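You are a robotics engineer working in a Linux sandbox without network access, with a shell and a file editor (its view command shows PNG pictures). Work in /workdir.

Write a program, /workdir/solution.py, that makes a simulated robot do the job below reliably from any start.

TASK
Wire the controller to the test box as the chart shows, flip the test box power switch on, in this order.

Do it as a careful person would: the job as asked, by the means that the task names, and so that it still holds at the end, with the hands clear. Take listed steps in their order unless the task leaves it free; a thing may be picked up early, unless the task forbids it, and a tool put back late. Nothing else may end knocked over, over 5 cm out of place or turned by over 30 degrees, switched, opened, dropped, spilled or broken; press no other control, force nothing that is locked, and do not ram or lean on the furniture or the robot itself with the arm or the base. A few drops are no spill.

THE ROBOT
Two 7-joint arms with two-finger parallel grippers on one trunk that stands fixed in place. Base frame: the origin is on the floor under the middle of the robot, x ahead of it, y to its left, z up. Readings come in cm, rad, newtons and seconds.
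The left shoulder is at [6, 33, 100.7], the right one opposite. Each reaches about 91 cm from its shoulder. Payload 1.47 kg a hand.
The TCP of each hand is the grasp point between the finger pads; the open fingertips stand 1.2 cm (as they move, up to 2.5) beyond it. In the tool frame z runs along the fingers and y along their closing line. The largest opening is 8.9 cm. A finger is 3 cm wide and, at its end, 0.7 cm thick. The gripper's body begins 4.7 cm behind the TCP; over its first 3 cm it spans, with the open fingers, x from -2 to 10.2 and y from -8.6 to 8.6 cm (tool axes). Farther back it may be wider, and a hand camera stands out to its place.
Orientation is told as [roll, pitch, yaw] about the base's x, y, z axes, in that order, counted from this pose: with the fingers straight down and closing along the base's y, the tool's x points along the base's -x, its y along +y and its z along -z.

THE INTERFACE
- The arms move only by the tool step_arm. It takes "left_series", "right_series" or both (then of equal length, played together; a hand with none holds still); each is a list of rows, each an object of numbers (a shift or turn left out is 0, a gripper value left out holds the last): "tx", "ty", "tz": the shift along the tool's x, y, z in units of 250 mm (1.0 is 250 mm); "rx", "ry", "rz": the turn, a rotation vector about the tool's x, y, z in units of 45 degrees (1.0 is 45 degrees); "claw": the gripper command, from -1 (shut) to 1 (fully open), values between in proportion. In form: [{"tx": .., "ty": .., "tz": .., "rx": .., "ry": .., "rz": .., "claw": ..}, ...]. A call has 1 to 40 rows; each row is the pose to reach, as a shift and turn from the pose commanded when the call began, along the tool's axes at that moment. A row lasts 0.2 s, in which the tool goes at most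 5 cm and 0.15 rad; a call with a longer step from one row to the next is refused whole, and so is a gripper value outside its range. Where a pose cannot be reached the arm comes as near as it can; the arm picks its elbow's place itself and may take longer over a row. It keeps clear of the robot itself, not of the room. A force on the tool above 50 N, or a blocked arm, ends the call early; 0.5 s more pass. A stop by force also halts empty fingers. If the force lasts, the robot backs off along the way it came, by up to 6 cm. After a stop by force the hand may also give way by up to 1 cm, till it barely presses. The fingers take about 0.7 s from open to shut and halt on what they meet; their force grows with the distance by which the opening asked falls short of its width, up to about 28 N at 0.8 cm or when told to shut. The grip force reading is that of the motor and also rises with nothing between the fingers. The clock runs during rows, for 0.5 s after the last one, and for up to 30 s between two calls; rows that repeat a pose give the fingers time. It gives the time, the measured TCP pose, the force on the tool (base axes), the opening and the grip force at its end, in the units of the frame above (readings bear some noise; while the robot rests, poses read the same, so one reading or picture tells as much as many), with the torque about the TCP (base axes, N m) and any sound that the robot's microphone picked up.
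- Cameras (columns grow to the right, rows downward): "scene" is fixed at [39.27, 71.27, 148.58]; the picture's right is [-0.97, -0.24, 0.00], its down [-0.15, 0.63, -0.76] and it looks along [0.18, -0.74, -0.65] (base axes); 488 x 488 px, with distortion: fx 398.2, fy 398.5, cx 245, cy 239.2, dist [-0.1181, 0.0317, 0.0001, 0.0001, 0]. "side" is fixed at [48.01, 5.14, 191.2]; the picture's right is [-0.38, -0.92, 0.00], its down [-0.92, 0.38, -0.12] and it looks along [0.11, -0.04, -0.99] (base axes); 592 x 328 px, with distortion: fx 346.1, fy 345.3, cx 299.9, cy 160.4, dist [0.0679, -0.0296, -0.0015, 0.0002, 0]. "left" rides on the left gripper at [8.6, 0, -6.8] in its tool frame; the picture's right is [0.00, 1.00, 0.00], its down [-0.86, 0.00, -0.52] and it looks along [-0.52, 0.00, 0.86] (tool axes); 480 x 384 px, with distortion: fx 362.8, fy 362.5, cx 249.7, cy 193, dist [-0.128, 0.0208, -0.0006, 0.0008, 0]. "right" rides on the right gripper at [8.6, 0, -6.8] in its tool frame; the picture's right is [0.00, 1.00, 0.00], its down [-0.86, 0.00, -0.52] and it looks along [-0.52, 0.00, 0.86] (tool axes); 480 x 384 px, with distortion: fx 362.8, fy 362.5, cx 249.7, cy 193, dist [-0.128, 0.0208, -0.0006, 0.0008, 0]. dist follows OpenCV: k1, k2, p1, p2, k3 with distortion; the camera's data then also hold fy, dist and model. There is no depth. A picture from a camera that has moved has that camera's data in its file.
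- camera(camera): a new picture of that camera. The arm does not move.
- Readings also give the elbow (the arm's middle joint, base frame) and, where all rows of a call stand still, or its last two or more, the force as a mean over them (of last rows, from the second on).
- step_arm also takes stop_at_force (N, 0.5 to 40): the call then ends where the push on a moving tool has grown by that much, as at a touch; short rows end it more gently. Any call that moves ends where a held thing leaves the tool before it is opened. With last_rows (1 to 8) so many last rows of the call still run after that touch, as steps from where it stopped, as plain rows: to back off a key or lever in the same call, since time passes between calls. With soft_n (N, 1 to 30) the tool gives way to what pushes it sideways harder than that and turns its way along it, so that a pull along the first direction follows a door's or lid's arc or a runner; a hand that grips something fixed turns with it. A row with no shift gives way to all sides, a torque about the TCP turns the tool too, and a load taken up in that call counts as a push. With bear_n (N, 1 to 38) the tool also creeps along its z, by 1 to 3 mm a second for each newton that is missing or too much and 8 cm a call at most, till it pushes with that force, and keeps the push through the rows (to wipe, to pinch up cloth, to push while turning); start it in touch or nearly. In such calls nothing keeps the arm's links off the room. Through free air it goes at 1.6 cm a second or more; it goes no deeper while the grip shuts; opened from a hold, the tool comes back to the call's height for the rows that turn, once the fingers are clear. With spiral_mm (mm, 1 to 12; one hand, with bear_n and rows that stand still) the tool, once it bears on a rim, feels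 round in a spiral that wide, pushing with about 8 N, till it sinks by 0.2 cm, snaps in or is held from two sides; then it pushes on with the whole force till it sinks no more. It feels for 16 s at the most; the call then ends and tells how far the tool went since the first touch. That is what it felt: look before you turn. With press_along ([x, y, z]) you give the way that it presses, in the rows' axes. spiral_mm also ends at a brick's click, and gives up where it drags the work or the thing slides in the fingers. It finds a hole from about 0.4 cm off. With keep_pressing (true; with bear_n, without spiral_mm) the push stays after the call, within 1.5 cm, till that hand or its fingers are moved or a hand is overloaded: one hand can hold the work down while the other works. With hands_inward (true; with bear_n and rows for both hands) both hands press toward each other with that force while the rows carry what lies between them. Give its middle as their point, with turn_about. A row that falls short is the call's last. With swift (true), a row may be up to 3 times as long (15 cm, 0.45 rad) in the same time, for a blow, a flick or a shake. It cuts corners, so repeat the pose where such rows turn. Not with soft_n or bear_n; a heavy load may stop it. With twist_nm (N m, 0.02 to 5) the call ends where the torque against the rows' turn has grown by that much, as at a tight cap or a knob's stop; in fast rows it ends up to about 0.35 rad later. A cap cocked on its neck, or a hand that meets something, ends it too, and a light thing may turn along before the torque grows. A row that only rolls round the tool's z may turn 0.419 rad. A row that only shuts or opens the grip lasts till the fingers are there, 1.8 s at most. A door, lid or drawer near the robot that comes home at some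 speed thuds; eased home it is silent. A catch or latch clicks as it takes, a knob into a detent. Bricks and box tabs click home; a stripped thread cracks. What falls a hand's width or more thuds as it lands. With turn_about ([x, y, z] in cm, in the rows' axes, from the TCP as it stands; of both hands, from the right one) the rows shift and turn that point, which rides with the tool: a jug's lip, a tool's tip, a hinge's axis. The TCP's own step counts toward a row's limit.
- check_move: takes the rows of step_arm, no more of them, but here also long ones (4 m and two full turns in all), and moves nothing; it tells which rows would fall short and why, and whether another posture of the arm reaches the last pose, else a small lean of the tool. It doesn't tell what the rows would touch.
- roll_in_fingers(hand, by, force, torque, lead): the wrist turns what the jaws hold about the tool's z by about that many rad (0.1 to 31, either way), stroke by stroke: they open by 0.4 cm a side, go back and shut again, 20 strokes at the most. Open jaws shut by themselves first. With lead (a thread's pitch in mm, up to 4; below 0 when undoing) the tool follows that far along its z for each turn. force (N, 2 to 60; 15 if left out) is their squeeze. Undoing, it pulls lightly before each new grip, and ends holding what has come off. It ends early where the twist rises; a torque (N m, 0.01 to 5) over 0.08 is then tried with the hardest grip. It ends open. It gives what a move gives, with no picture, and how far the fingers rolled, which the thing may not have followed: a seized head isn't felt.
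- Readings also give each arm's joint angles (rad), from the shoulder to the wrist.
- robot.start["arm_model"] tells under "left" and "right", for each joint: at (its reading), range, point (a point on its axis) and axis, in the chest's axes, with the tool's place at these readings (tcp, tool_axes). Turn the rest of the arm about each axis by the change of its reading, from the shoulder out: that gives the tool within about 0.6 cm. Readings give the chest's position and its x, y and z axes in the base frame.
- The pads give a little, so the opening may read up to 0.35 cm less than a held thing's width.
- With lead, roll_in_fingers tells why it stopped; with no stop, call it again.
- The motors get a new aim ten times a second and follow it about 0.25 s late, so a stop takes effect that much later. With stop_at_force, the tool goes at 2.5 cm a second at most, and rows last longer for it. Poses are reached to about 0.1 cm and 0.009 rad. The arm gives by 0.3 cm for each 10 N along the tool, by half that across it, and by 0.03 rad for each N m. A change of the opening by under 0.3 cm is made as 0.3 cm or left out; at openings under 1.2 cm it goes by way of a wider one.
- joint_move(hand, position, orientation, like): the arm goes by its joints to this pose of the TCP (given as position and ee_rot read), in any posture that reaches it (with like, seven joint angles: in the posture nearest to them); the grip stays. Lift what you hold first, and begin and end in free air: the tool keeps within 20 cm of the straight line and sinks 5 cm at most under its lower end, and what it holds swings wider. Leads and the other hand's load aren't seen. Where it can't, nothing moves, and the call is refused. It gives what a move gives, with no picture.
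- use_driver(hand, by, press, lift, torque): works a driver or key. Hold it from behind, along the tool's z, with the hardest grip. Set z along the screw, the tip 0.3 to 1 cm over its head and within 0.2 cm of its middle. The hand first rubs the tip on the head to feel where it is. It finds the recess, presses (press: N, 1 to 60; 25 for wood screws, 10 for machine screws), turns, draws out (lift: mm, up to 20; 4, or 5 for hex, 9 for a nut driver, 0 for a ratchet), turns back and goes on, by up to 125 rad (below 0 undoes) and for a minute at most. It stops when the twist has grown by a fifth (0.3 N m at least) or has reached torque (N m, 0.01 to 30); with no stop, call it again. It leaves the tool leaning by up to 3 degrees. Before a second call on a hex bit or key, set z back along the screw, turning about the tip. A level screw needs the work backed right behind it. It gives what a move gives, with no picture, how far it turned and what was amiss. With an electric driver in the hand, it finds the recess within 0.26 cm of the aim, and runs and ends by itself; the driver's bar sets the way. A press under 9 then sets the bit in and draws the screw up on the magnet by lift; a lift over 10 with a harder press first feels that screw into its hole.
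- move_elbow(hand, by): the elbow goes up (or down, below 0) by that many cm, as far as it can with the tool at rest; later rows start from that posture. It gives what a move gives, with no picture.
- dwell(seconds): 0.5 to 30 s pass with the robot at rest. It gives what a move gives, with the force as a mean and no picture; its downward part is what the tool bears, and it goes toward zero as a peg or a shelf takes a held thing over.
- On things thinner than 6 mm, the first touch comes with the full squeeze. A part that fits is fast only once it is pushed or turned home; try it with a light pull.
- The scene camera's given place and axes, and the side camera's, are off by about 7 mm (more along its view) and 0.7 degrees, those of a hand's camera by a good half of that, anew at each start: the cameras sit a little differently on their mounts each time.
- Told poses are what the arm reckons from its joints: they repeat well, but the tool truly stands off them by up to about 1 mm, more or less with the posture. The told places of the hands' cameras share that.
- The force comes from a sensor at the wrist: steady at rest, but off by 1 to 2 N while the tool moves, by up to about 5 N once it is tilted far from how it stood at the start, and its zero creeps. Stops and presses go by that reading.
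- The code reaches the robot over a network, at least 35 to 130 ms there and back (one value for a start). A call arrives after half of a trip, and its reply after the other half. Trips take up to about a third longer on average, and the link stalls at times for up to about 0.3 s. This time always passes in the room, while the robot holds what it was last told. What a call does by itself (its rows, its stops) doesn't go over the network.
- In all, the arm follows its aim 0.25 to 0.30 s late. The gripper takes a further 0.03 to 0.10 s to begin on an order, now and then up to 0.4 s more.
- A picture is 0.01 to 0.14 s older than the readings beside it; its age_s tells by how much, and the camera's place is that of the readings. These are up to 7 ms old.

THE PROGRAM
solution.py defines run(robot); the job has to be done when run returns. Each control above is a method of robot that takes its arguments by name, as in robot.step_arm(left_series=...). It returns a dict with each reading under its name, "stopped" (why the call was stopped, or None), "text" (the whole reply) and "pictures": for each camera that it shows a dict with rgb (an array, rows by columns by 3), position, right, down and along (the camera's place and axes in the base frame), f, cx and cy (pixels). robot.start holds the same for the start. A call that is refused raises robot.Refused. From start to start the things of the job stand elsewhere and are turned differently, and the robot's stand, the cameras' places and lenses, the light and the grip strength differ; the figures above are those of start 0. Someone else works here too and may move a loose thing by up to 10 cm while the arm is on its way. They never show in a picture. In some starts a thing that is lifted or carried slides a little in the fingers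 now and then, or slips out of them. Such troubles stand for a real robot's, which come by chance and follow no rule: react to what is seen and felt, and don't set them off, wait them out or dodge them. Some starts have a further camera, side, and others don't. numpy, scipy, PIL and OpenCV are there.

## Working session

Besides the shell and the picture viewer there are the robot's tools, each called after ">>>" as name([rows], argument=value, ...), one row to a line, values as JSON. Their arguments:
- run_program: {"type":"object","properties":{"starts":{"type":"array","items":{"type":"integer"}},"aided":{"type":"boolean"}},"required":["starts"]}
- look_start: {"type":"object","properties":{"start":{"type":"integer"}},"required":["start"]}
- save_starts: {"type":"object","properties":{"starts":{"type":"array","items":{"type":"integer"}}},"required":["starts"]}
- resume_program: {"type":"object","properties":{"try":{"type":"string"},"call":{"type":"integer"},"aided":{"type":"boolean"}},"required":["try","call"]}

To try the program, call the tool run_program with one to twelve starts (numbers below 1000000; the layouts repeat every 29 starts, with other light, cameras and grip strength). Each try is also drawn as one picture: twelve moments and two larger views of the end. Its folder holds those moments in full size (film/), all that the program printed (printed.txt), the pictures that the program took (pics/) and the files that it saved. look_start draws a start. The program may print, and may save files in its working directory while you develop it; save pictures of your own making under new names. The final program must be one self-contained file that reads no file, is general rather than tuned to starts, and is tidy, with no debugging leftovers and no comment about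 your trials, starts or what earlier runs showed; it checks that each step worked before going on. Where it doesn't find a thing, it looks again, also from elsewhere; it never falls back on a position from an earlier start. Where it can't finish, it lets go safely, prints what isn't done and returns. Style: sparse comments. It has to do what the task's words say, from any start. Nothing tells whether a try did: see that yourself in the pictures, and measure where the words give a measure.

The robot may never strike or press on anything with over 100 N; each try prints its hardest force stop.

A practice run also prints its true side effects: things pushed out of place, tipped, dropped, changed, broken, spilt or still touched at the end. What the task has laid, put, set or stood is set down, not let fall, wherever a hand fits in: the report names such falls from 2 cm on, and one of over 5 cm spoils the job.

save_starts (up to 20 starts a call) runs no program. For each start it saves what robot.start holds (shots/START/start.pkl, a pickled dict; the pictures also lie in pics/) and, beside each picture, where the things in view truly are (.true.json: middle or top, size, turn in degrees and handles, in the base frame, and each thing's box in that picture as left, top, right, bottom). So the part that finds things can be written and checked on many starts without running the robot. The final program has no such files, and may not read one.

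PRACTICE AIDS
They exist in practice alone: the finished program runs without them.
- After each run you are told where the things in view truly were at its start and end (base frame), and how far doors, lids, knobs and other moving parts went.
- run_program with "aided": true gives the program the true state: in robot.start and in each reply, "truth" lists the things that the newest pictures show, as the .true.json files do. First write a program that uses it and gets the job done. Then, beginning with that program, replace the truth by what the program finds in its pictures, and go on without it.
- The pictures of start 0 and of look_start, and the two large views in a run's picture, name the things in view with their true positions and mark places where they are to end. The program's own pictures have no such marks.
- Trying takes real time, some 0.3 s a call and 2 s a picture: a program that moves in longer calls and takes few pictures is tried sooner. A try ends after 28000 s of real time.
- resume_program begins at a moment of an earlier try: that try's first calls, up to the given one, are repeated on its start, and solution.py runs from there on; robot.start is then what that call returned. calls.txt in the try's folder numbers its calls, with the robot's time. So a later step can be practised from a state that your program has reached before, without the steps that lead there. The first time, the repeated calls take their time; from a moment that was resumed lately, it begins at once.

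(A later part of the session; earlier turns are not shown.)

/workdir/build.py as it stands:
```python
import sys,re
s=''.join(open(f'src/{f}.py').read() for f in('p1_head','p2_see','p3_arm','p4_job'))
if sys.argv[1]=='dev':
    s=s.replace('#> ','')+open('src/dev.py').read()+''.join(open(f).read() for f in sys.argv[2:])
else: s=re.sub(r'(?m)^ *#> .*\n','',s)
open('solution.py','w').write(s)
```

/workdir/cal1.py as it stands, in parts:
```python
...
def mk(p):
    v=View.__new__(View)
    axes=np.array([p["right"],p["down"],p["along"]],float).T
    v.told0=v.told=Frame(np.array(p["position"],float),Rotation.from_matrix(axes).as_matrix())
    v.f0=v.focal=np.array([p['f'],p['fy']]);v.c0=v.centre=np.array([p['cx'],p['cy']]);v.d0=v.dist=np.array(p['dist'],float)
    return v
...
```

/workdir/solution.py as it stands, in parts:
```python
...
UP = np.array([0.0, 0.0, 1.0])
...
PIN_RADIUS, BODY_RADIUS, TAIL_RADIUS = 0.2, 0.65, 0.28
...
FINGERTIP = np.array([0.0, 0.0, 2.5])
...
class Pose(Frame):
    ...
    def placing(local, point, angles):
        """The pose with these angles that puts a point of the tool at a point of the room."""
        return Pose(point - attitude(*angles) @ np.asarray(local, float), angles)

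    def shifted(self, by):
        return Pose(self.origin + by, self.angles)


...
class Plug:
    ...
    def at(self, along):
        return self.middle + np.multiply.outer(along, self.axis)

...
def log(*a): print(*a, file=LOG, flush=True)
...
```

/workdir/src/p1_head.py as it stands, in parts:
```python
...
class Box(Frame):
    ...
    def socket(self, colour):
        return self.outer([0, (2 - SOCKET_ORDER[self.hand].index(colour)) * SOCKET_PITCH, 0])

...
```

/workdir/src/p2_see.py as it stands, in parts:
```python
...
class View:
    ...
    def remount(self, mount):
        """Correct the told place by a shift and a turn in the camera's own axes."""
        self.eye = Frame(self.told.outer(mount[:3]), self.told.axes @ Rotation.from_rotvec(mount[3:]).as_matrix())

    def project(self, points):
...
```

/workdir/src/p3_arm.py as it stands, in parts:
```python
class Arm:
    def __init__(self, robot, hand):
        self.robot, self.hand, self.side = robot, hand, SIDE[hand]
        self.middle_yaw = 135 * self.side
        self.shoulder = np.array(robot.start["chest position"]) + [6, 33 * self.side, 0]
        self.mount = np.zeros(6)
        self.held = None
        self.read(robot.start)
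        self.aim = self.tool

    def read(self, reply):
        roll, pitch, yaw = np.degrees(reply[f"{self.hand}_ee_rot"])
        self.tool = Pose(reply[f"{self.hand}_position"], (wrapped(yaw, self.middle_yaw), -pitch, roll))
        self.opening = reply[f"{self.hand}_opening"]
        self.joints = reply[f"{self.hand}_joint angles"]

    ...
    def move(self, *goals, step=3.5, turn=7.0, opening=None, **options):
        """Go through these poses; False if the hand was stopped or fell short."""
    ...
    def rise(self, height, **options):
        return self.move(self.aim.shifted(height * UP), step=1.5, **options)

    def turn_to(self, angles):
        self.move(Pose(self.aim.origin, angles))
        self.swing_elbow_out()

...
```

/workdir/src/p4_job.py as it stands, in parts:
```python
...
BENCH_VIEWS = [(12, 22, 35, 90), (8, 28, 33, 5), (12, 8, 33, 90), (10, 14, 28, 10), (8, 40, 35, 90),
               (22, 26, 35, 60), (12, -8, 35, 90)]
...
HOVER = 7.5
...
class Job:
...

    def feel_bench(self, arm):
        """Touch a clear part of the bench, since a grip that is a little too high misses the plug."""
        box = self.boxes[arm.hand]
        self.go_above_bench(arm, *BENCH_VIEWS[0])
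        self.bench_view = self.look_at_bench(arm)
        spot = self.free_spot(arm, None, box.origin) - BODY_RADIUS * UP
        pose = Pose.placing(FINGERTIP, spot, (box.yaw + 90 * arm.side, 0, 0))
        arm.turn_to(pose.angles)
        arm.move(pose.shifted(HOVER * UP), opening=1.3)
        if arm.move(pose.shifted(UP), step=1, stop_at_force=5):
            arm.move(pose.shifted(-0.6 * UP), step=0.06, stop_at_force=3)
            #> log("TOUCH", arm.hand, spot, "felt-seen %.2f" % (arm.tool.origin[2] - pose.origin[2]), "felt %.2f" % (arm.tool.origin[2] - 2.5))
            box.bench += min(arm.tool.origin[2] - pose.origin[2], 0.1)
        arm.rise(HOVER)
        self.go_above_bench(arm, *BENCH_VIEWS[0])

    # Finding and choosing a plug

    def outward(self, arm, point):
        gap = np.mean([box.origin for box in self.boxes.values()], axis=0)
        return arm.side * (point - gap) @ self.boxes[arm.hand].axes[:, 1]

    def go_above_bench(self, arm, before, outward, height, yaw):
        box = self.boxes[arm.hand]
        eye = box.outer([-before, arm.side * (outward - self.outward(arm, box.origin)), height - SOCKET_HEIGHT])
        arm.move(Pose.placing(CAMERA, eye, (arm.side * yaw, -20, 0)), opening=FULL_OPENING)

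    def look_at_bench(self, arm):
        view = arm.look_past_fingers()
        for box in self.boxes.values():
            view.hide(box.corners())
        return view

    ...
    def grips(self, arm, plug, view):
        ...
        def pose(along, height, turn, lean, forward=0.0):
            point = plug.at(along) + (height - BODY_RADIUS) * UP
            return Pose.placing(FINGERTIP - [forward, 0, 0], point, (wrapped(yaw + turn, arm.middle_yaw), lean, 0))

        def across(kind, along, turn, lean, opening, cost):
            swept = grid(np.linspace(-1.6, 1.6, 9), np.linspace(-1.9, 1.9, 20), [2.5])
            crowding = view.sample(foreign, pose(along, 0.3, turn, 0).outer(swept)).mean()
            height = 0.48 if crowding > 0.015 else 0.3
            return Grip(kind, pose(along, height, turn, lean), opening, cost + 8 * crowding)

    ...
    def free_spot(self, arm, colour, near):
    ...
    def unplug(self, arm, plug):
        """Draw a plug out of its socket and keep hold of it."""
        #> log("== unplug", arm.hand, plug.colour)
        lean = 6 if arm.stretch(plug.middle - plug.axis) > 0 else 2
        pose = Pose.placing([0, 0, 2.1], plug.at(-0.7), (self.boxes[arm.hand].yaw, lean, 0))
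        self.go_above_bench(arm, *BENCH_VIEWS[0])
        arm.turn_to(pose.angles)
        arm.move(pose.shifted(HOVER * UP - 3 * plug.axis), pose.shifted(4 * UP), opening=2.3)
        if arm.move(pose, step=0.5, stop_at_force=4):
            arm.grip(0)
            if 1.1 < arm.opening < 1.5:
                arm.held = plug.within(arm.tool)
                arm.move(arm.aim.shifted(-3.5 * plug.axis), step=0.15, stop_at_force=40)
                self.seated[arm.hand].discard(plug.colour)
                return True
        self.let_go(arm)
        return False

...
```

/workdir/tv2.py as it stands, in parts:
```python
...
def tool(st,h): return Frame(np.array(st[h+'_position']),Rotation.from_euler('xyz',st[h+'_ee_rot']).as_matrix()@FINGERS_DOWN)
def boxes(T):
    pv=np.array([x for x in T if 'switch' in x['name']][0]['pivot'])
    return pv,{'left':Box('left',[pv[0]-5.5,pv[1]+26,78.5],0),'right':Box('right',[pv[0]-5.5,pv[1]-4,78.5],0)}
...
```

>>> run_program(starts=[84,66,37,77,73,60], aided=true)

```text
start 84: the program ran to its end; ended at 105 s after 58 calls; force stops 0; side effects: none; picture: runs/021_start84/film.png
truly, at the start (base frame, cm): blue lead middle [46.4, -11.2, 74.3]; blue plug middle [43.9, 19.8, 74.6], turned -175.0 degrees; blue plug middle [48.9, -42.2, 74.6], turned -175.0 degrees; red lead middle [53.8, 15.2, 74.4]; red plug middle [53.5, 46.3, 74.6], turned -179.0 degrees; red plug middle [57.0, -15.4, 74.7], turned -163.0 degrees; yellow lead middle [53.3, -5.4, 74.3]; yellow plug middle [49.8, 25.4, 74.6], turned -169.0 degrees; yellow plug middle [54.4, -36.5, 74.6], turned -179.0 degrees; black lead middle [58.5, 5.7, 74.3]; black plug middle [54.7, 36.5, 74.6], turned -172.0 degrees; black plug middle [64.2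, -24.5, 74.7], turned -160.0 degrees; green lead middle [62.3, -7.2, 74.3]; green plug middle [62.7, 23.7, 74.6], turned 180.0 degrees; green plug middle [62.4, -37.9, 74.6], turned -175.0 degrees; test box power switch middle [71.5, -11.0, 84.2], turned to 0.0 degrees (shut 0.0, open 90.0)
truly, at the end (base frame, cm): blue lead middle [46.4, -11.2, 74.3]; blue plug middle [43.9, 19.8, 74.6], turned -175.0 degrees; blue plug middle [48.9, -42.2, 74.6], turned -175.0 degrees; red lead middle [53.8, 15.2, 74.4]; red plug middle [53.5, 46.3, 74.6], turned -179.0 degrees; red plug middle [57.0, -15.4, 74.7], turned -163.0 degrees; yellow lead middle [53.3, -5.4, 74.3]; yellow plug middle [49.8, 25.4, 74.6], turned -169.0 degrees; yellow plug middle [54.4, -36.5, 74.6], turned -179.0 degrees; black lead middle [58.5, 5.7, 74.3]; black plug middle [54.7, 36.5, 74.6], turned -172.0 degrees; black plug middle [64.2, -24.5, 74.7], turned -160.0 degrees; green lead middle [62.3, -7.2, 74.3]; green plug middle [62.7, 23.7, 74.6], turned 180.0 degrees; green plug middle [62.4, -37.9, 74.6], turned -175.0 degrees; test box power switch middle [71.5, -11.0, 84.2], turned to 0.0 degrees (shut 0.0, open 90.0)
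truly, parts that move: test box power switch turns from 0 (shut) to 90 (open) degrees: 0 at the start, 0 to 0 on the way, 0 at the end

start 66: the program ran to its end; ended at 102 s after 58 calls; force stops 0; side effects: none; picture: runs/021_start66/film.png
truly, at the start (base frame, cm): blue lead middle [47.6, -14.5, 74.3]; blue plug middle [46.1, 16.6, 74.6], turned -177.0 degrees; blue plug middle [49.1, -45.6, 74.6], turned -177.0 degrees; red lead middle [60.9, -15.4, 74.3]; red plug middle [58.2, 15.1, 74.6], turned -169.0 degrees; red plug middle [63.9, -46.0, 74.6], turned -172.0 degrees; yellow lead middle [54.7, -12.5, 74.3]; yellow plug middle [52.7, 18.6, 74.6], turned -176.0 degrees; yellow plug middle [56.8, -43.5, 74.6], turned -176.0 degrees; black lead middle [58.2, -3.0, 74.3]; black plug middle [54.5, 27.7, 74.6], turned -172.0 degrees; black plug middle [63.4, -33.3, 74.7], turned -164.0 degrees; green lead middle [62.7, 1.7, 74.3]; green plug middle [66.3, 32.5, 74.6], turned 172.0 degrees; green plug middle [59.0, -29.0, 74.7], turned 173.0 degrees; test box power switch middle [71.5, -16.0, 84.2], turned to 0.0 degrees (shut 0.0, open 90.0)
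truly, at the end (base frame, cm): blue lead middle [47.6, -14.5, 74.3]; blue plug middle [46.1, 16.6, 74.6], turned -177.0 degrees; blue plug middle [49.1, -45.6, 74.6], turned -177.0 degrees; red lead middle [60.9, -15.4, 74.3]; red plug middle [58.2, 15.1, 74.6], turned -169.0 degrees; red plug middle [63.9, -46.0, 74.6], turned -172.0 degrees; yellow lead middle [54.7, -12.5, 74.3]; yellow plug middle [52.7, 18.6, 74.6], turned -176.0 degrees; yellow plug middle [56.8, -43.5, 74.6], turned -176.0 degrees; black lead middle [58.2, -3.0, 74.3]; black plug middle [54.5, 27.7, 74.6], turned -172.0 degrees; black plug middle [63.4, -33.3, 74.7], turned -164.0 degrees; green lead middle [62.7, 1.7, 74.3]; green plug middle [66.3, 32.5, 74.6], turned 172.0 degrees; green plug middle [59.0, -29.0, 74.7], turned 173.0 degrees; test box power switch middle [71.5, -16.0, 84.2], turned to 0.0 degrees (shut 0.0, open 90.0)
truly, parts that move: test box power switch turns from 0 (shut) to 90 (open) degrees: 0 at the start, 0 to 0 on the way, 0 at the end

start 37: the program ran to its end; ended at 105 s after 58 calls; force stops 0; side effects: none; picture: runs/021_start37/film.png
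truly, at the start (base frame, cm): blue lead middle [47.6, -14.5, 74.3]; blue plug middle [46.1, 16.6, 74.6], turned -177.0 degrees; blue plug middle [49.1, -45.6, 74.6], turned -177.0 degrees; red lead middle [60.9, -15.4, 74.3]; red plug middle [58.2, 15.1, 74.6], turned -169.0 degrees; red plug middle [63.9, -46.0, 74.6], turned -172.0 degrees; yellow lead middle [54.7, -12.5, 74.3]; yellow plug middle [52.7, 18.6, 74.6], turned -176.0 degrees; yellow plug middle [56.8, -43.5, 74.6], turned -176.0 degrees; black lead middle [58.2, -3.0, 74.3]; black plug middle [54.5, 27.7, 74.6], turned -172.0 degrees; black plug middle [63.4, -33.3, 74.7], turned -164.0 degrees; green lead middle [62.7, 1.7, 74.3]; green plug middle [66.3, 32.5, 74.6], turned 172.0 degrees; green plug middle [59.0, -29.0, 74.7], turned 173.0 degrees; test box power switch middle [71.5, -16.0, 84.2], turned to 0.0 degrees (shut 0.0, open 90.0)
truly, at the end (base frame, cm): blue lead middle [47.6, -14.5, 74.3]; blue plug middle [46.1, 16.6, 74.6], turned -177.0 degrees; blue plug middle [49.1, -45.6, 74.6], turned -177.0 degrees; red lead middle [60.9, -15.4, 74.3]; red plug middle [58.2, 15.1, 74.6], turned -169.0 degrees; red plug middle [63.9, -46.0, 74.6], turned -172.0 degrees; yellow lead middle [54.7, -12.5, 74.3]; yellow plug middle [52.7, 18.6, 74.6], turned -176.0 degrees; yellow plug middle [56.8, -43.5, 74.6], turned -176.0 degrees; black lead middle [58.2, -3.0, 74.3]; black plug middle [54.5, 27.7, 74.6], turned -172.0 degrees; black plug middle [63.4, -33.3, 74.7], turned -164.0 degrees; green lead middle [62.7, 1.7, 74.3]; green plug middle [66.3, 32.5, 74.6], turned 172.0 degrees; green plug middle [59.0, -29.0, 74.7], turned 173.0 degrees; test box power switch middle [71.5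, -16.0, 84.2], turned to 0.0 degrees (shut 0.0, open 90.0)
truly, parts that move: test box power switch turns from 0 (shut) to 90 (open) degrees: 0 at the start, 0 to 0 on the way, 0 at the end

start 77: the program ran to its end; ended at 107 s after 58 calls; force stops 0; side effects: none; picture: runs/021_start77/film.png
truly, at the start (base frame, cm): blue lead middle [54.9, 9.2, 74.3]; blue plug middle [52.8, 40.1, 74.6], turned -175.0 degrees; blue plug middle [56.5, -21.7, 74.6], turned 179.0 degrees; red lead middle [52.3, -9.0, 74.3]; red plug middle [48.8, 21.8, 74.6], turned -173.0 degrees; red plug middle [56.2, -39.7, 74.6], turned -173.0 degrees; yellow lead middle [52.7, -5.2, 74.4]; yellow plug middle [50.5, 24.9, 74.6], turned -163.0 degrees; yellow plug middle [52.3, -35.2, 74.6], turned -165.0 degrees; black lead middle [63.5, -10.0, 74.3]; black plug middle [63.7, 21.1, 74.6], turned 180.0 degrees; black plug middle [63.2, -41.1, 74.6], turned 180.0 degrees; green lead middle [60.6, -0.8, 74.3]; green plug middle [60.2, 30.3, 74.6], turned -179.0 degrees; green plug middle [61.1, -31.9, 74.6], turned -179.0 degrees; test box power switch middle [71.5, -11.0, 84.2], turned to 0.0 degrees (shut 0.0, open 90.0)
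truly, at the end (base frame, cm): blue lead middle [54.9, 9.2, 74.3]; blue plug middle [52.8, 40.1, 74.6], turned -175.0 degrees; blue plug middle [56.5, -21.7, 74.6], turned 179.0 degrees; red lead middle [52.3, -9.0, 74.3]; red plug middle [48.8, 21.8, 74.6], turned -173.0 degrees; red plug middle [56.2, -39.7, 74.6], turned -173.0 degrees; yellow lead middle [52.7, -5.2, 74.4]; yellow plug middle [50.5, 24.9, 74.6], turned -163.0 degrees; yellow plug middle [52.3, -35.2, 74.6], turned -165.0 degrees; black lead middle [63.5, -10.0, 74.3]; black plug middle [63.7, 21.1, 74.6], turned 180.0 degrees; black plug middle [63.2, -41.1, 74.6], turned 180.0 degrees; green lead middle [60.6, -0.8, 74.3]; green plug middle [60.2, 30.3, 74.6], turned -179.0 degrees; green plug middle [61.1, -31.9, 74.6], turned -179.0 degrees; test box power switch middle [71.5, -11.0, 84.2], turned to 0.0 degrees (shut 0.0, open 90.0)
truly, parts that move: test box power switch turns from 0 (shut) to 90 (open) degrees: 0 at the start, 0 to 0 on the way, 0 at the end

start 73: the program ran to its end; ended at 105 s after 58 calls; force stops 0; side effects: none; picture: runs/021_start73/film.png
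truly, at the start (base frame, cm): blue lead middle [47.2, -7.3, 74.3]; blue plug middle [44.8, 23.6, 74.6], turned -176.0 degrees; blue plug middle [49.7, -38.3, 74.6], turned -175.0 degrees; red lead middle [46.6, 12.1, 74.8]; red plug middle [48.6, 42.5, 74.6], turned 17.0 degrees; red plug middle [49.8, -17.9, 74.6], turned -10.0 degrees; yellow lead middle [46.3, 3.0, 74.7]; yellow plug middle [46.7, 33.3, 74.6], turned -2.0 degrees; yellow plug middle [50.6, -27.0, 74.6], turned 0.0 degrees; black lead middle [58.8, 11.2, 74.3]; black plug middle [59.6, 42.3, 74.6], turned 179.0 degrees; black plug middle [58.0, -19.9, 74.6], turned 179.0 degrees; green lead middle [64.3, 4.4, 74.3]; green plug middle [67.1, 35.4, 74.6], turned 172.0 degrees; green plug middle [61.9, -26.7, 74.6], turned 176.0 degrees; test box power switch middle [71.5, -11.0, 84.2], turned to 0.0 degrees (shut 0.0, open 90.0)
truly, at the end (base frame, cm): blue lead middle [47.2, -7.3, 74.3]; blue plug middle [44.8, 23.6, 74.6], turned -176.0 degrees; blue plug middle [49.7, -38.3, 74.6], turned -175.0 degrees; red lead middle [46.6, 12.1, 74.8]; red plug middle [48.6, 42.5, 74.6], turned 17.0 degrees; red plug middle [49.8, -17.9, 74.6], turned -10.0 degrees; yellow lead middle [46.3, 3.0, 74.7]; yellow plug middle [46.7, 33.3, 74.6], turned -2.0 degrees; yellow plug middle [50.6, -27.0, 74.6], turned 0.0 degrees; black lead middle [58.8, 11.2, 74.3]; black plug middle [59.6, 42.3, 74.6], turned 179.0 degrees; black plug middle [58.0, -19.9, 74.6], turned 179.0 degrees; green lead middle [64.3, 4.4, 74.3]; green plug middle [67.1, 35.4, 74.6], turned 172.0 degrees; green plug middle [61.9, -26.7, 74.6], turned 176.0 degrees; test box power switch middle [71.5, -11.0, 84.2], turned to 0.0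 degrees (shut 0.0, open 90.0)
truly, parts that move: test box power switch turns from 0 (shut) to 90 (open) degrees: 0 at the start, 0 to 0 on the way, 0 at the end

start 60: the program ran to its end; ended at 101 s after 58 calls; force stops 0; side effects: none; picture: runs/021_start60/film.png
truly, at the start (base frame, cm): blue lead middle [39.6, -17.7, 74.3]; blue plug middle [39.4, 13.4, 74.6], turned -180.0 degrees; blue plug middle [39.8, -48.8, 74.6], turned -180.0 degrees; red lead middle [43.0, -8.9, 74.3]; red plug middle [42.6, 22.2, 74.6], turned -179.0 degrees; red plug middle [43.5, -40.0, 74.6], turned -179.0 degrees; yellow lead middle [46.3, -16.1, 74.3]; yellow plug middle [47.6, 15.0, 74.6], turned 178.0 degrees; yellow plug middle [45.0, -47.2, 74.6], turned 178.0 degrees; black lead middle [56.3, 3.8, 74.3]; black plug middle [61.4, 34.5, 74.6], turned 171.0 degrees; black plug middle [51.2, -26.9, 74.6], turned 171.0 degrees; green lead middle [58.9, -7.2, 74.3]; green plug middle [61.2, 23.8, 74.6], turned 176.0 degrees; green plug middle [56.5, -38.2, 74.6], turned 176.0 degrees; test box power switch middle [66.5, -21.0, 84.2], turned to 0.0 degrees (shut 0.0, open 90.0)
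truly, at the end (base frame, cm): blue lead middle [39.6, -17.7, 74.3]; blue plug middle [39.4, 13.4, 74.6], turned -180.0 degrees; blue plug middle [39.8, -48.8, 74.6], turned -180.0 degrees; red lead middle [43.0, -8.9, 74.3]; red plug middle [42.6, 22.2, 74.6], turned -179.0 degrees; red plug middle [43.5, -40.0, 74.6], turned -179.0 degrees; yellow lead middle [46.3, -16.1, 74.3]; yellow plug middle [47.6, 15.0, 74.6], turned 178.0 degrees; yellow plug middle [45.0, -47.2, 74.6], turned 178.0 degrees; black lead middle [56.3, 3.8, 74.3]; black plug middle [61.4, 34.5, 74.6], turned 171.0 degrees; black plug middle [51.2, -26.9, 74.6], turned 171.0 degrees; green lead middle [58.9, -7.2, 74.3]; green plug middle [61.2, 23.8, 74.6], turned 176.0 degrees; green plug middle [56.5, -38.2, 74.6], turned 176.0 degrees; test box power switch middle [66.5, -21.0, 84.2], turned to 0.0 degrees (shut 0.0, open 90.0)
truly, parts that move: test box power switch turns from 0 (shut) to 90 (open) degrees: 0 at the start, 0 to 0 on the way, 0 at the end
```

```bash
cd /workdir && for d in runs/021*; do echo $d; grep -E "^BOX|^TOUCH" $d/log.txt | cut -c1-170; done; sed -n 1,24p runs/021_start84/log.txt | grep -v pic | cut -c1-170; grep -c SHORT runs/021*/log.txt;  grep -B3 -m1 TOUCH runs/021_start84/log.txt | cut -c1-250
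```

```text
runs/021_start37
BOX left [65.89  9.99 78.23] -0.14 err [-0.11 -0.01 -0.27] mount [-0.05  0.14 -0.51] [-0.44  0.44  0.55] [5, 5, 4, 5, 5, 5, 5] 0.2 0.8 0.9 0.9 0.5 0.6 0.5
BOX right [ 66.   -20.07  78.46] 0.01 err [-0.   -0.07 -0.04] mount [-0.13 -0.15 -0.06] [-0.28 -0.02  0.2 ] [5, 5, 4, 5, 5, 5, 5] 0.2 0.2 0.3 0.3 0.3 0.4 0.3
TOUCH left [48.92 22.03 73.73] felt-seen 0.30 felt 74.03
TOUCH right [ 52.   -29.07  73.96] felt-seen 0.06 felt 74.02
runs/021_start60
BOX left [60.85  4.9  78.32] 0.19 err [-0.15 -0.1  -0.18] mount [-0.04  0.1  -0.16] [-0.37 -0.03  0.1 ] [5, 5, 5, 5, 5, 4, 5] 0.2 1.6 1.5 0.9 0.7 0.6 0.4
BOX right [ 60.96 -25.01  78.45] -0.08 err [-0.04 -0.01 -0.05] mount [0.27 0.09 0.09] [ 0.34 -0.07 -0.05] [5, 5, 5, 5, 5, 5, 5] 0.1 0.3 0.2 0.4 0.2 0.2 0.3
TOUCH left [50.82 13.87 73.82] felt-seen 0.21 felt 74.03
TOUCH right [ 50.94 -33.99  73.95] felt-seen 0.08 felt 74.03
runs/021_start66
BOX left [65.96  9.92 78.43] -0.14 err [-0.04 -0.08 -0.07] mount [-0.09  0.36 -0.22] [-0.11  0.25 -0.01] [4, 3, 5, 5, 5, 4, 5] 0.2 1.3 0.9 0.4 0.2 0.3 0.3
BOX right [ 66.03 -20.1   78.35] 0.02 err [ 0.03 -0.1  -0.15] mount [0.11 0.11 0.37] [-0.56  0.2   0.46] [5, 5, 5, 5, 5, 5, 5] 1.0 1.5 1.0 1.3 0.8 1.8 0.6
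TOUCH left [48.99 21.96 73.93] felt-seen 0.08 felt 74.01
TOUCH right [ 52.04 -29.11  73.85] felt-seen 0.15 felt 74.00
runs/021_start73
BOX left [66.07 14.93 78.44] 0.33 err [ 0.07 -0.07 -0.06] mount [-0.24 -0.12  0.12] [-0.1  -0.16  0.29] [4, 5, 5, 5, 5, 4, 5] 0.2 0.3 0.3 0.5 0.4 0.4 0.4
BOX right [ 66.06 -15.2   78.49] -0.13 err [ 0.06 -0.2  -0.01] mount [-0.21  0.2  -0.13] [0.06 0.19 0.14] [5, 5, 4, 5, 5, 5, 5] 0.3 0.5 0.5 0.4 0.3 0.5 0.4
TOUCH left [55.02 23.87 73.94] felt-seen 0.08 felt 74.02
TOUCH right [ 55.04 -25.17  73.99] felt-seen 0.04 felt 74.03
runs/021_start77
BOX left [65.98 15.11 78.34] -0.4 err [-0.02  0.11 -0.16] mount [0.6  0.31 0.16] [ 0.02 -0.34  0.5 ] [5, 4, 4, 5, 5, 5, 5] 0.7 1.1 0.8 0.5 0.7 0.3 0.3
BOX right [ 66.03 -15.09  78.49] 0.01 err [ 0.03 -0.09 -0.01] mount [-0.07 -0.07  0.27] [-0.47  0.58  0.21] [5, 5, 5, 5, 5, 5, 5] 0.4 1.1 0.7 0.7 0.7 1.2 0.3
TOUCH left [56.01 19.18 73.84] felt-seen 0.16 felt 74.00
TOUCH right [ 48.03 -34.09  73.99] felt-seen 0.09 felt 74.08
runs/021_start84
BOX left [65.88 15.11 78.31] 0.09 err [-0.12  0.11 -0.19] mount [0.15 0.15 0.76] [-0.07  0.37  0.25] [5, 3, 4, 5, 5, 5, 5] 0.3 0.4 0.3 0.5 0.9 0.4 0.3
BOX right [ 65.81 -15.09  78.35] -0.45 err [-0.19 -0.09 -0.15] mount [ 0.15  0.26 -0.08] [ 0.35 -0.17 -0.05] [5, 5, 5, 5, 5, 5, 5] 0.4 0.7 0.5 1.1 0.7 0.9 0.6
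TOUCH left [49.85 33.08 73.81] felt-seen 0.21 felt 74.02
TOUCH right [ 50.74 -23.98  73.85] felt-seen -0.06 felt 73.79
      l 2.8 [ 39.96  42.04 104.04] [30.1 -0.  -0.2] [-0.2, 0.3, 0.1] 8.88 q [0.791, -0.688, -0.784, 2.225, -0.464, 1.454, -2.424]
      r 5.2 [ 39.94 -42.07 104.02] [-30.    0.1   0. ] [-0.2, 0.0, 0.0] 8.88 q [0.667, -0.618, -0.709, 2.232, -0.393, 1.415, -2.498]
      l 7.6 [ 49.24  22.51 100.93] [30.1 -0.   0.1] [-0.1, 0.1, 0.0] 8.88 q [1.101, -0.157, -0.813, 2.033, -0.122, 1.22, -2.278]
   JOINT_MOVE left [-0.   -0.02  0.04] [ 0.06 -0.    0.08] [-1.302, 0.695, 1.881, 1.991, -0.663, 1.436, -1.845]
      l 13.8 [53.68 12.63 95.49] [ 9.7 15.   0. ] [-0.1, 0.6, 0.2] 8.88 q [-0.939, 0.627, 1.625, 2.042, -0.934, 1.124, -1.908]
      l 16.4 [60.49  7.77 90.31] [55.1 19.8  0.1] [0.2, -0.2, 0.0] 8.88 q [-0.183, 0.737, 1.021, 1.56, -0.986, 1.356, -1.133]
      l 19.2 [58.69 17.22 88.47] [ 24.8  15.1 -25. ] [0.4, 0.1, -0.4] 8.88 q [-1.101, 0.764, 1.382, 2.215, -1.148, 0.518, -1.766]
      l 22.1 [58.48 14.36 85.83] [ 5.  35.1  0.1] [0.1, 0.1, -0.2] 8.88 q [-0.73, 0.545, 1.178, 2.204, -1.574, 0.674, -1.497]
      l 24.5 [60.28 10.53 88.53] [ 0.1 15.1 22. ] [0.3, -0.2, -0.2] 8.88 q [-0.232, 0.752, 1.058, 1.648, -1.127, 1.391, -1.963]
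      l 26.8 [63.16 15.17 92.41] [ 0.2 -5.1 -0.2] [-0.1, 0.1, 0.3] 8.88 q [-0.452, 0.92, 1.223, 1.356, -0.792, 1.499, -2.41]
      l 28.4 [63.56 15.12 86.7 ] [ 0.  10.   0.3] [-0.3, 0.0, -0.1] 8.88 q [-0.604, 0.852, 1.197, 1.737, -1.011, 1.073, -2.232]
BOX left [65.88 15.11 78.31] 0.09 err [-0.12  0.11 -0.19] mount [0.15 0.15 0.76] [-0.07  0.37  0.25] [5, 3, 4, 5, 5, 5, 5] 0.3 0.4 0.3 0.5 0.9 0.4 0.3
      l 30.1 [63.64 15.17 92.06] [ 0.  10.1  0.3] [-0.1, 0.4, 0.1] 8.88 q [-0.634, 0.803, 1.281, 1.681, -0.944, 1.173, -2.278]
      l 33.1 [ 40.02  42.04 103.85] [29.8  0.1  0. ] [0.3, -0.5, 0.1] 8.88 q [-2.035, 0.934, 2.236, 2.197, -0.688, 1.621, -2.208]
      r 35.3 [ 49.76 -23.02 100.45] [-30.   -0.2  -0.1] [0.0, -0.1, 0.0] 8.88 q [0.899, -0.112, -0.646, 2.03, -0.07, 1.206, -2.335]
   JOINT_MOVE right [ 0.   -0.07  0.  ] [-0.19 -0.05  0.15] [-1.302, 0.691, 1.857, 1.99, -0.663, 1.421, -1.864]
      r 40.9 [ 54.23 -13.03  95.  ] [-9.7 15.  -0.4] [-0.1, 0.0, 0.1] 8.88 q [-0.923, 0.621, 1.593, 2.035, -0.937, 1.114, -1.918]
runs/021_start37/log.txt:2
runs/021_start60/log.txt:2
runs/021_start66/log.txt:2
runs/021_start73/log.txt:2
runs/021_start77/log.txt:2
runs/021_start84/log.txt:2
      l 71.3 [49.72 33.09 77.32] [90.1 -0.2  0.2] [0.0, -0.3, -0.2] 1.27 q [-1.279, 0.857, 1.306, 2.276, -1.094, 0.958, -0.827]
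      l 75.0 [49.8  33.08 76.52] [90.1 -0.2  0.2] [0.2, 0.1, 0.8] 1.27 q [-1.26, 0.866, 1.278, 2.272, -1.114, 0.944, -0.819] stopped in row 15 (left hand): the force on the tool changed by as much as was asked; the commanded pose now l
   SHORT [-0.05 -0.    0.81] [-0.02 -0.23  0.17] stopped in row 15 (left hand): the force on the tool changed by as much as was asked; the commanded 
TOUCH left [49.85 33.08 73.81] felt-seen 0.21 felt 74.02
```

```bash
cd /workdir && cat > cal3.py <<'E'
from cal1 import *
def fit2(r,zs):
    h=r['h'];vs=[(mk(w['pic']),w['rings']) for w in r['views']]
    sp=np.array([.35,.35,.45,.008,.008,.008])
    def res(x):
        b=Box(h,x[6:9],x[9]);E=[]
        for v,rings in vs:
            v.remount(x[:6])
            if rings: E.append((v.project([b.socket(c) for c in rings])-np.array(list(rings.values()))).ravel())
        return np.r_[np.concatenate(E)/.7,x[:6]/sp,(x[8]-78.51)/zs]
    f=least_squares(res,np.r_[r['mount'],r['box'][0],r['box'][1]],x_scale=np.r_[sp,1,1,1,1],loss='soft_l1',f_scale=2)
    return f.x
for zs in (10,.06,.03,.01):
  for h in ('left','right'):
    X=np.array([np.r_[x[6:9]-r['true'],x[9],x[:3],np.degrees(x[3:6])] for r in R if r['h']==h for x in [fit2(r,zs)]])
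    print(zs,h,'mean',X.mean(0),'sd',X.std(0))
E
python3 cal3.py
```

```text
10 left mean [-0.04  0.01 -0.13  0.05  0.    0.06  0.1  -0.1   0.05  0.05] sd [0.1  0.1  0.08 0.14 0.21 0.22 0.38 0.23 0.25 0.19]
10 right mean [-0.03 -0.02 -0.04 -0.02  0.09  0.02 -0.04 -0.08 -0.    0.06] sd [0.04 0.07 0.04 0.2  0.23 0.2  0.35 0.24 0.24 0.24]
0.06 left mean [-0.04  0.01 -0.11  0.05 -0.    0.08  0.09 -0.09  0.05  0.05] sd [0.1  0.1  0.07 0.14 0.21 0.22 0.38 0.23 0.25 0.19]
0.06 right mean [-0.03 -0.02 -0.03 -0.02  0.09  0.03 -0.04 -0.08 -0.    0.06] sd [0.04 0.07 0.03 0.2  0.23 0.2  0.35 0.24 0.24 0.24]
0.03 left mean [-0.04  0.   -0.08  0.06 -0.01  0.1   0.08 -0.07  0.05  0.05] sd [0.1  0.1  0.07 0.13 0.21 0.22 0.38 0.23 0.25 0.19]
0.03 right mean [-0.03 -0.02 -0.01 -0.02  0.09  0.04 -0.05 -0.07 -0.    0.06] sd [0.03 0.07 0.02 0.2  0.23 0.2  0.35 0.24 0.24 0.23]
0.01 left mean [-0.03 -0.01 -0.01  0.06 -0.02  0.17  0.03 -0.04  0.05  0.05] sd [0.1  0.1  0.02 0.13 0.21 0.22 0.39 0.23 0.25 0.2 ]
0.01 right mean [-0.02 -0.02  0.01 -0.02  0.09  0.06 -0.06 -0.06 -0.    0.06] sd [0.03 0.07 0.   0.2  0.23 0.2  0.36 0.24 0.23 0.23]
```

```bash
cd /workdir && python3 - <<'E'
import re
def sub(f,a,b):
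    s=open(f).read(); assert s.count(a)==1,(f,a,s.count(a)); open(f,'w').write(s.replace(a,b))
J='src/p4_job.py'
s=open(J).read()
i=s.index('    def feel_bench'); j=s.index('    # Finding and choosing a plug')
s=s[:i]+'''    def feel_bench(self, arm):
        """Touch a clear part of the bench, since a grip that is a little too high misses the plug."""
        box = self.boxes[arm.hand]
        self.go_above_bench(arm, *BENCH_VIEWS[0])
        self.bench_view = self.look_at_bench(arm)
        spot = self.free_spot(arm, None, box.origin) - BODY_RADIUS * UP
        pose = Pose.placing(FINGERTIP, spot, (box.yaw + 90 * arm.side, 0, 0))
        arm.turn_to(pose.angles)
        arm.move(pose.shifted(HOVER * UP), opening=0)
        heights = []
        for aside in (-1.2 * box.inward, 1.2 * box.inward):
            if arm.move(pose.shifted(aside + 1.2 * UP), step=1, stop_at_force=5):
                arm.move(pose.shifted(aside - 0.7 * UP), step=0.07, stop_at_force=3)
                heights.append(arm.tool.origin[2] - pose.origin[2])
            arm.rise(2)
        #> log("TOUCH", arm.hand, spot, np.array(heights), np.array(heights) + box.bench)
        arm.height_error = min(heights + [0.35]) if heights else 0.0
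        arm.rise(HOVER)
        self.go_above_bench(arm, *BENCH_VIEWS[0])

'''+s[j:]
open(J,'w').write(s)
sub(J,"(height - BODY_RADIUS) * UP","(height + arm.height_error - BODY_RADIUS) * UP")
sub(J,"height = 0.48 if crowding > 0.015 else 0.3","height = 0.44 if crowding > 0.015 else 0.24")
sub(J,"pose = Pose.placing([0, 0, 2.1], plug.at(-0.7), (","pose = Pose.placing([0, 0, 2.1], plug.at(-0.7) + arm.height_error * UP, (")
sub('src/p3_arm.py',"        self.held = None\n","        self.height_error = 0.0\n        self.held = None\n")
E
python3 build.py dev && python3 -m py_compile solution.py
```

```text
(no output)
```

>>> run_program(starts=[84,73,75,44,66,37], aided=true)

```text
start 84: the program ran to its end; ended at 787 s after 411 calls; force stops 0; side effects: none; picture: runs/022_start84/film.png
truly, at the start (base frame, cm): blue lead middle [46.4, -11.2, 74.3]; blue plug middle [43.9, 19.8, 74.6], turned -175.0 degrees; blue plug middle [48.9, -42.2, 74.6], turned -175.0 degrees; red lead middle [53.8, 15.2, 74.4]; red plug middle [53.5, 46.3, 74.6], turned -179.0 degrees; red plug middle [57.0, -15.4, 74.7], turned -163.0 degrees; yellow lead middle [53.3, -5.4, 74.3]; yellow plug middle [49.8, 25.4, 74.6], turned -169.0 degrees; yellow plug middle [54.4, -36.5, 74.6], turned -179.0 degrees; black lead middle [58.5, 5.7, 74.3]; black plug middle [54.7, 36.5, 74.6], turned -172.0 degrees; black plug middle [64.2, -24.5, 74.7], turned -160.0 degrees; green lead middle [62.3, -7.2, 74.3]; green plug middle [62.7, 23.7, 74.6], turned 180.0 degrees; green plug middle [62.4, -37.9, 74.6], turned -175.0 degrees; test box power switch middle [71.5, -11.0, 84.2], turned to 0.0 degrees (shut 0.0, open 90.0)
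truly, at the end (base frame, cm): blue lead middle [49.2, -3.2, 75.8]; blue plug middle [64.8, 6.6, 78.5], turned 90.0 degrees; blue plug middle [64.8, -15.0, 78.5], turned -90.0 degrees; red lead middle [52.9, 1.2, 75.7]; red plug middle [64.8, 23.4, 78.5], turned 90.0 degrees; red plug middle [64.8, -19.2, 78.5], turned -90.0 degrees; yellow lead middle [52.1, -0.7, 75.8]; yellow plug middle [64.8, 15.0, 78.5], turned 90.0 degrees; yellow plug middle [64.8, -6.6, 78.5], turned -90.0 degrees; black lead middle [53.3, -0.4, 75.7]; black plug middle [64.8, 19.2, 78.5], turned 90.0 degrees; black plug middle [64.8, -23.4, 78.5], turned -90.0 degrees; green lead middle [52.9, -1.2, 76.3]; green plug middle [64.8, 10.8, 78.5], turned 90.0 degrees; green plug middle [64.8, -10.8, 78.5], turned -90.0 degrees; test box power switch middle [71.5, -11.0, 84.2], turned to 90.0 degrees (shut 0.0, open 90.0)
truly, parts that move: test box power switch turns from 0 (shut) to 90 (open) degrees: 0 at the start, 0 to 90 on the way, 90 at the end

start 73: the program ran to its end; ended at 699 s after 355 calls; force stops 0; side effects: none; picture: runs/022_start73/film.png
truly, at the start (base frame, cm): blue lead middle [47.2, -7.3, 74.3]; blue plug middle [44.8, 23.6, 74.6], turned -176.0 degrees; blue plug middle [49.7, -38.3, 74.6], turned -175.0 degrees; red lead middle [46.6, 12.1, 74.8]; red plug middle [48.6, 42.5, 74.6], turned 17.0 degrees; red plug middle [49.8, -17.9, 74.6], turned -10.0 degrees; yellow lead middle [46.3, 3.0, 74.7]; yellow plug middle [46.7, 33.3, 74.6], turned -2.0 degrees; yellow plug middle [50.6, -27.0, 74.6], turned 0.0 degrees; black lead middle [58.8, 11.2, 74.3]; black plug middle [59.6, 42.3, 74.6], turned 179.0 degrees; black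 plug middle [58.0, -19.9, 74.6], turned 179.0 degrees; green lead middle [64.3, 4.4, 74.3]; green plug middle [67.1, 35.4, 74.6], turned 172.0 degrees; green plug middle [61.9, -26.7, 74.6], turned 176.0 degrees; test box power switch middle [71.5, -11.0, 84.2], turned to 0.0 degrees (shut 0.0, open 90.0)
truly, at the end (base frame, cm): blue lead middle [50.2, -0.4, 75.7]; blue plug middle [64.8, 6.6, 78.5], turned 90.0 degrees; blue plug middle [64.8, -15.0, 78.5], turned -90.0 degrees; red lead middle [53.7, 3.9, 76.0]; red plug middle [64.8, 23.4, 78.5], turned -53.0 degrees; red plug middle [64.8, -19.2, 78.5], turned 82.0 degrees; yellow lead middle [49.5, 3.1, 75.7]; yellow plug middle [64.8, 15.0, 78.5], turned -90.0 degrees; yellow plug middle [64.8, -6.6, 78.5], turned 90.0 degrees; black lead middle [54.4, -2.4, 75.6]; black plug middle [64.8, 19.2, 78.5], turned 90.0 degrees; black plug middle [64.8, -23.4, 78.5], turned -90.0 degrees; green lead middle [57.9, 2.4, 75.7]; green plug middle [64.8, 10.8, 78.5], turned 90.0 degrees; green plug middle [64.8, -10.8, 78.5], turned 90.0 degrees; test box power switch middle [71.5, -11.0, 84.2], turned to 90.0 degrees (shut 0.0, open 90.0)
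truly, parts that move: test box power switch turns from 0 (shut) to 90 (open) degrees: 0 at the start, 0 to 90 on the way, 90 at the end

start 75: the program ran to its end; ended at 685 s after 333 calls; force stops 0; side effects: none; picture: runs/022_start75/film.png
truly, at the start (base frame, cm): blue lead middle [51.7, 4.9, 74.3]; blue plug middle [48.6, 35.9, 74.6], turned -176.0 degrees; blue plug middle [54.7, -26.0, 74.6], turned -174.0 degrees; red lead middle [48.4, -2.6, 74.3]; red plug middle [53.0, 28.0, 74.7], turned 159.0 degrees; red plug middle [46.6, -33.6, 74.6], turned 176.0 degrees; yellow lead middle [55.5, -14.2, 74.3]; yellow plug middle [54.1, 16.8, 74.6], turned -177.0 degrees; yellow plug middle [56.7, -45.1, 74.6], turned -178.0 degrees; black lead middle [56.0, -4.6, 74.5]; black plug middle [56.3, 26.0, 74.6], turned 179.0 degrees; black plug middle [48.8, -34.0, 74.6], turned 154.0 degrees; green lead middle [62.4, -16.0, 74.3]; green plug middle [62.2, 15.1, 74.6], turned -180.0 degrees; green plug middle [62.6, -47.1, 74.6], turned -180.0 degrees; test box power switch middle [71.5, -16.0, 84.2], turned to 0.0 degrees (shut 0.0, open 90.0)
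truly, at the end (base frame, cm): blue lead middle [57.0, -1.7, 75.5]; blue plug middle [64.8, 1.6, 78.5], turned 90.0 degrees; blue plug middle [64.8, -20.0, 78.5], turned 90.0 degrees; red lead middle [54.4, -3.3, 75.8]; red plug middle [64.8, 18.4, 78.5], turned 90.0 degrees; red plug middle [64.8, -24.2, 78.5], turned -90.0 degrees; yellow lead middle [57.3, -8.0, 75.4]; yellow plug middle [64.8, 10.0, 78.5], turned -90.0 degrees; yellow plug middle [64.8, -11.6, 78.5], turned -90.0 degrees; black lead middle [58.4, -8.7, 75.9]; black plug middle [64.8, 14.2, 78.5], turned 90.0 degrees; black plug middle [64.8, -28.4, 78.5], turned -90.0 degrees; green lead middle [55.9, -7.1, 76.5]; green plug middle [64.8, 5.8, 78.5], turned 90.0 degrees; green plug middle [64.8, -15.8, 78.5], turned -90.0 degrees; test box power switch middle [71.5, -16.0, 84.2], turned to 90.0 degrees (shut 0.0, open 90.0)
truly, parts that move: test box power switch turns from 0 (shut) to 90 (open) degrees: 0 at the start, 0 to 90 on the way, 90 at the end

start 44: the program ran to its end; ended at 661 s after 307 calls; force stops 0; side effects: none; picture: runs/022_start44/film.png
truly, at the start (base frame, cm): blue lead middle [47.2, -7.3, 74.3]; blue plug middle [44.8, 23.6, 74.6], turned -176.0 degrees; blue plug middle [49.7, -38.3, 74.6], turned -175.0 degrees; red lead middle [46.6, 12.1, 74.8]; red plug middle [48.6, 42.5, 74.6], turned 17.0 degrees; red plug middle [49.8, -17.9, 74.6], turned -10.0 degrees; yellow lead middle [46.3, 3.0, 74.7]; yellow plug middle [46.7, 33.3, 74.6], turned -2.0 degrees; yellow plug middle [50.6, -27.0, 74.6], turned 0.0 degrees; black lead middle [58.8, 11.2, 74.3]; black plug middle [59.6, 42.3, 74.6], turned 179.0 degrees; black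 plug middle [58.0, -19.9, 74.6], turned 179.0 degrees; green lead middle [64.3, 4.4, 74.3]; green plug middle [67.1, 35.4, 74.6], turned 172.0 degrees; green plug middle [61.9, -26.7, 74.6], turned 176.0 degrees; test box power switch middle [71.5, -11.0, 84.2], turned to 0.0 degrees (shut 0.0, open 90.0)
truly, at the end (base frame, cm): blue lead middle [50.1, -3.5, 75.4]; blue plug middle [64.8, 6.6, 78.5], turned 90.0 degrees; blue plug middle [64.8, -15.0, 78.5], turned -90.0 degrees; red lead middle [52.7, 2.7, 75.9]; red plug middle [64.8, 23.4, 78.5], turned 90.0 degrees; red plug middle [64.8, -19.2, 78.5], turned -90.0 degrees; yellow lead middle [50.1, 0.7, 75.9]; yellow plug middle [64.8, 15.0, 78.5], turned -90.0 degrees; yellow plug middle [64.8, -6.6, 78.5], turned 90.0 degrees; black lead middle [53.4, -0.7, 75.7]; black plug middle [64.8, 19.2, 78.5], turned 90.0 degrees; black plug middle [64.8, -23.4, 78.5], turned -90.0 degrees; green lead middle [52.9, 1.4, 75.7]; green plug middle [64.8, 10.8, 78.5], turned 90.0 degrees; green plug middle [64.8, -10.8, 78.5], turned -90.0 degrees; test box power switch middle [71.5, -11.0, 84.2], turned to 90.0 degrees (shut 0.0, open 90.0)
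truly, parts that move: test box power switch turns from 0 (shut) to 90 (open) degrees: 0 at the start, 0 to 90 on the way, 90 at the end

start 66: the program ran to its end; ended at 746 s after 383 calls; force stops 0; side effects: none; picture: runs/022_start66/film.png
truly, at the start (base frame, cm): blue lead middle [47.6, -14.5, 74.3]; blue plug middle [46.1, 16.6, 74.6], turned -177.0 degrees; blue plug middle [49.1, -45.6, 74.6], turned -177.0 degrees; red lead middle [60.9, -15.4, 74.3]; red plug middle [58.2, 15.1, 74.6], turned -169.0 degrees; red plug middle [63.9, -46.0, 74.6], turned -172.0 degrees; yellow lead middle [54.7, -12.5, 74.3]; yellow plug middle [52.7, 18.6, 74.6], turned -176.0 degrees; yellow plug middle [56.8, -43.5, 74.6], turned -176.0 degrees; black lead middle [58.2, -3.0, 74.3]; black plug middle [54.5, 27.7, 74.6], turned -172.0 degrees; black plug middle [63.4, -33.3, 74.7], turned -164.0 degrees; green lead middle [62.7, 1.7, 74.3]; green plug middle [66.3, 32.5, 74.6], turned 172.0 degrees; green plug middle [59.0, -29.0, 74.7], turned 173.0 degrees; test box power switch middle [71.5, -16.0, 84.2], turned to 0.0 degrees (shut 0.0, open 90.0)
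truly, at the end (base frame, cm): blue lead middle [49.7, -5.8, 75.8]; blue plug middle [64.8, 1.6, 78.5], turned 90.0 degrees; red lead middle [54.8, -4.9, 75.7]; red plug middle [64.8, 18.4, 78.5], turned 90.0 degrees; red plug middle [64.8, -24.2, 78.5], turned -90.0 degrees; yellow lead middle [52.9, -7.2, 75.8]; yellow plug middle [64.8, 10.0, 78.5], turned 90.0 degrees; yellow plug middle [64.8, -11.6, 78.5], turned -90.0 degrees; black lead middle [53.0, -7.2, 75.6]; black plug middle [64.8, 14.2, 78.5], turned 90.0 degrees; black plug middle [64.8, -28.4, 78.5], turned -90.0 degrees; green lead middle [57.6, -2.5, 75.7]; green plug middle [64.8, 5.8, 78.5], turned 90.0 degrees; green plug middle [64.8, -15.8, 78.5], turned 90.0 degrees; test box power switch middle [71.5, -16.0, 84.2], turned to 90.0 degrees (shut 0.0, open 90.0)
truly, parts that move: test box power switch turns from 0 (shut) to 90 (open) degrees: 0 at the start, 0 to 90 on the way, 90 at the end

start 37: the program ran to its end; ended at 696 s after 349 calls; force stops 0; side effects: none; picture: runs/022_start37/film.png
truly, at the start (base frame, cm): blue lead middle [47.6, -14.5, 74.3]; blue plug middle [46.1, 16.6, 74.6], turned -177.0 degrees; blue plug middle [49.1, -45.6, 74.6], turned -177.0 degrees; red lead middle [60.9, -15.4, 74.3]; red plug middle [58.2, 15.1, 74.6], turned -169.0 degrees; red plug middle [63.9, -46.0, 74.6], turned -172.0 degrees; yellow lead middle [54.7, -12.5, 74.3]; yellow plug middle [52.7, 18.6, 74.6], turned -176.0 degrees; yellow plug middle [56.8, -43.5, 74.6], turned -176.0 degrees; black lead middle [58.2, -3.0, 74.3]; black plug middle [54.5, 27.7, 74.6], turned -172.0 degrees; black plug middle [63.4, -33.3, 74.7], turned -164.0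 degrees; green lead middle [62.7, 1.7, 74.3]; green plug middle [66.3, 32.5, 74.6], turned 172.0 degrees; green plug middle [59.0, -29.0, 74.7], turned 173.0 degrees; test box power switch middle [71.5, -16.0, 84.2], turned to 0.0 degrees (shut 0.0, open 90.0)
truly, at the end (base frame, cm): blue lead middle [49.7, -5.9, 75.9]; blue plug middle [64.8, 1.6, 78.5], turned 90.0 degrees; blue plug middle [64.8, -20.0, 78.5], turned -90.0 degrees; red lead middle [54.2, -4.7, 75.8]; red plug middle [64.8, 18.4, 78.5], turned 90.0 degrees; red plug middle [64.8, -24.2, 78.5], turned -90.0 degrees; yellow lead middle [54.2, -8.2, 76.1]; yellow plug middle [64.8, 10.0, 78.5], turned -90.0 degrees; yellow plug middle [64.8, -11.6, 78.5], turned -90.0 degrees; black lead middle [53.6, -8.1, 75.8]; black plug middle [64.8, 14.2, 78.5], turned 90.0 degrees; black plug middle [64.8, -28.4, 78.5], turned -90.0 degrees; green lead middle [56.4, -2.0, 75.8]; green plug middle [64.8, 5.8, 78.5], turned 90.0 degrees; green plug middle [64.8, -15.8, 78.5], turned 90.0 degrees; test box power switch middle [71.5, -16.0, 84.2], turned to 90.0 degrees (shut 0.0, open 90.0)
truly, parts that move: test box power switch turns from 0 (shut) to 90 (open) degrees: 0 at the start, 0 to 90 on the way, 90 at the end
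```

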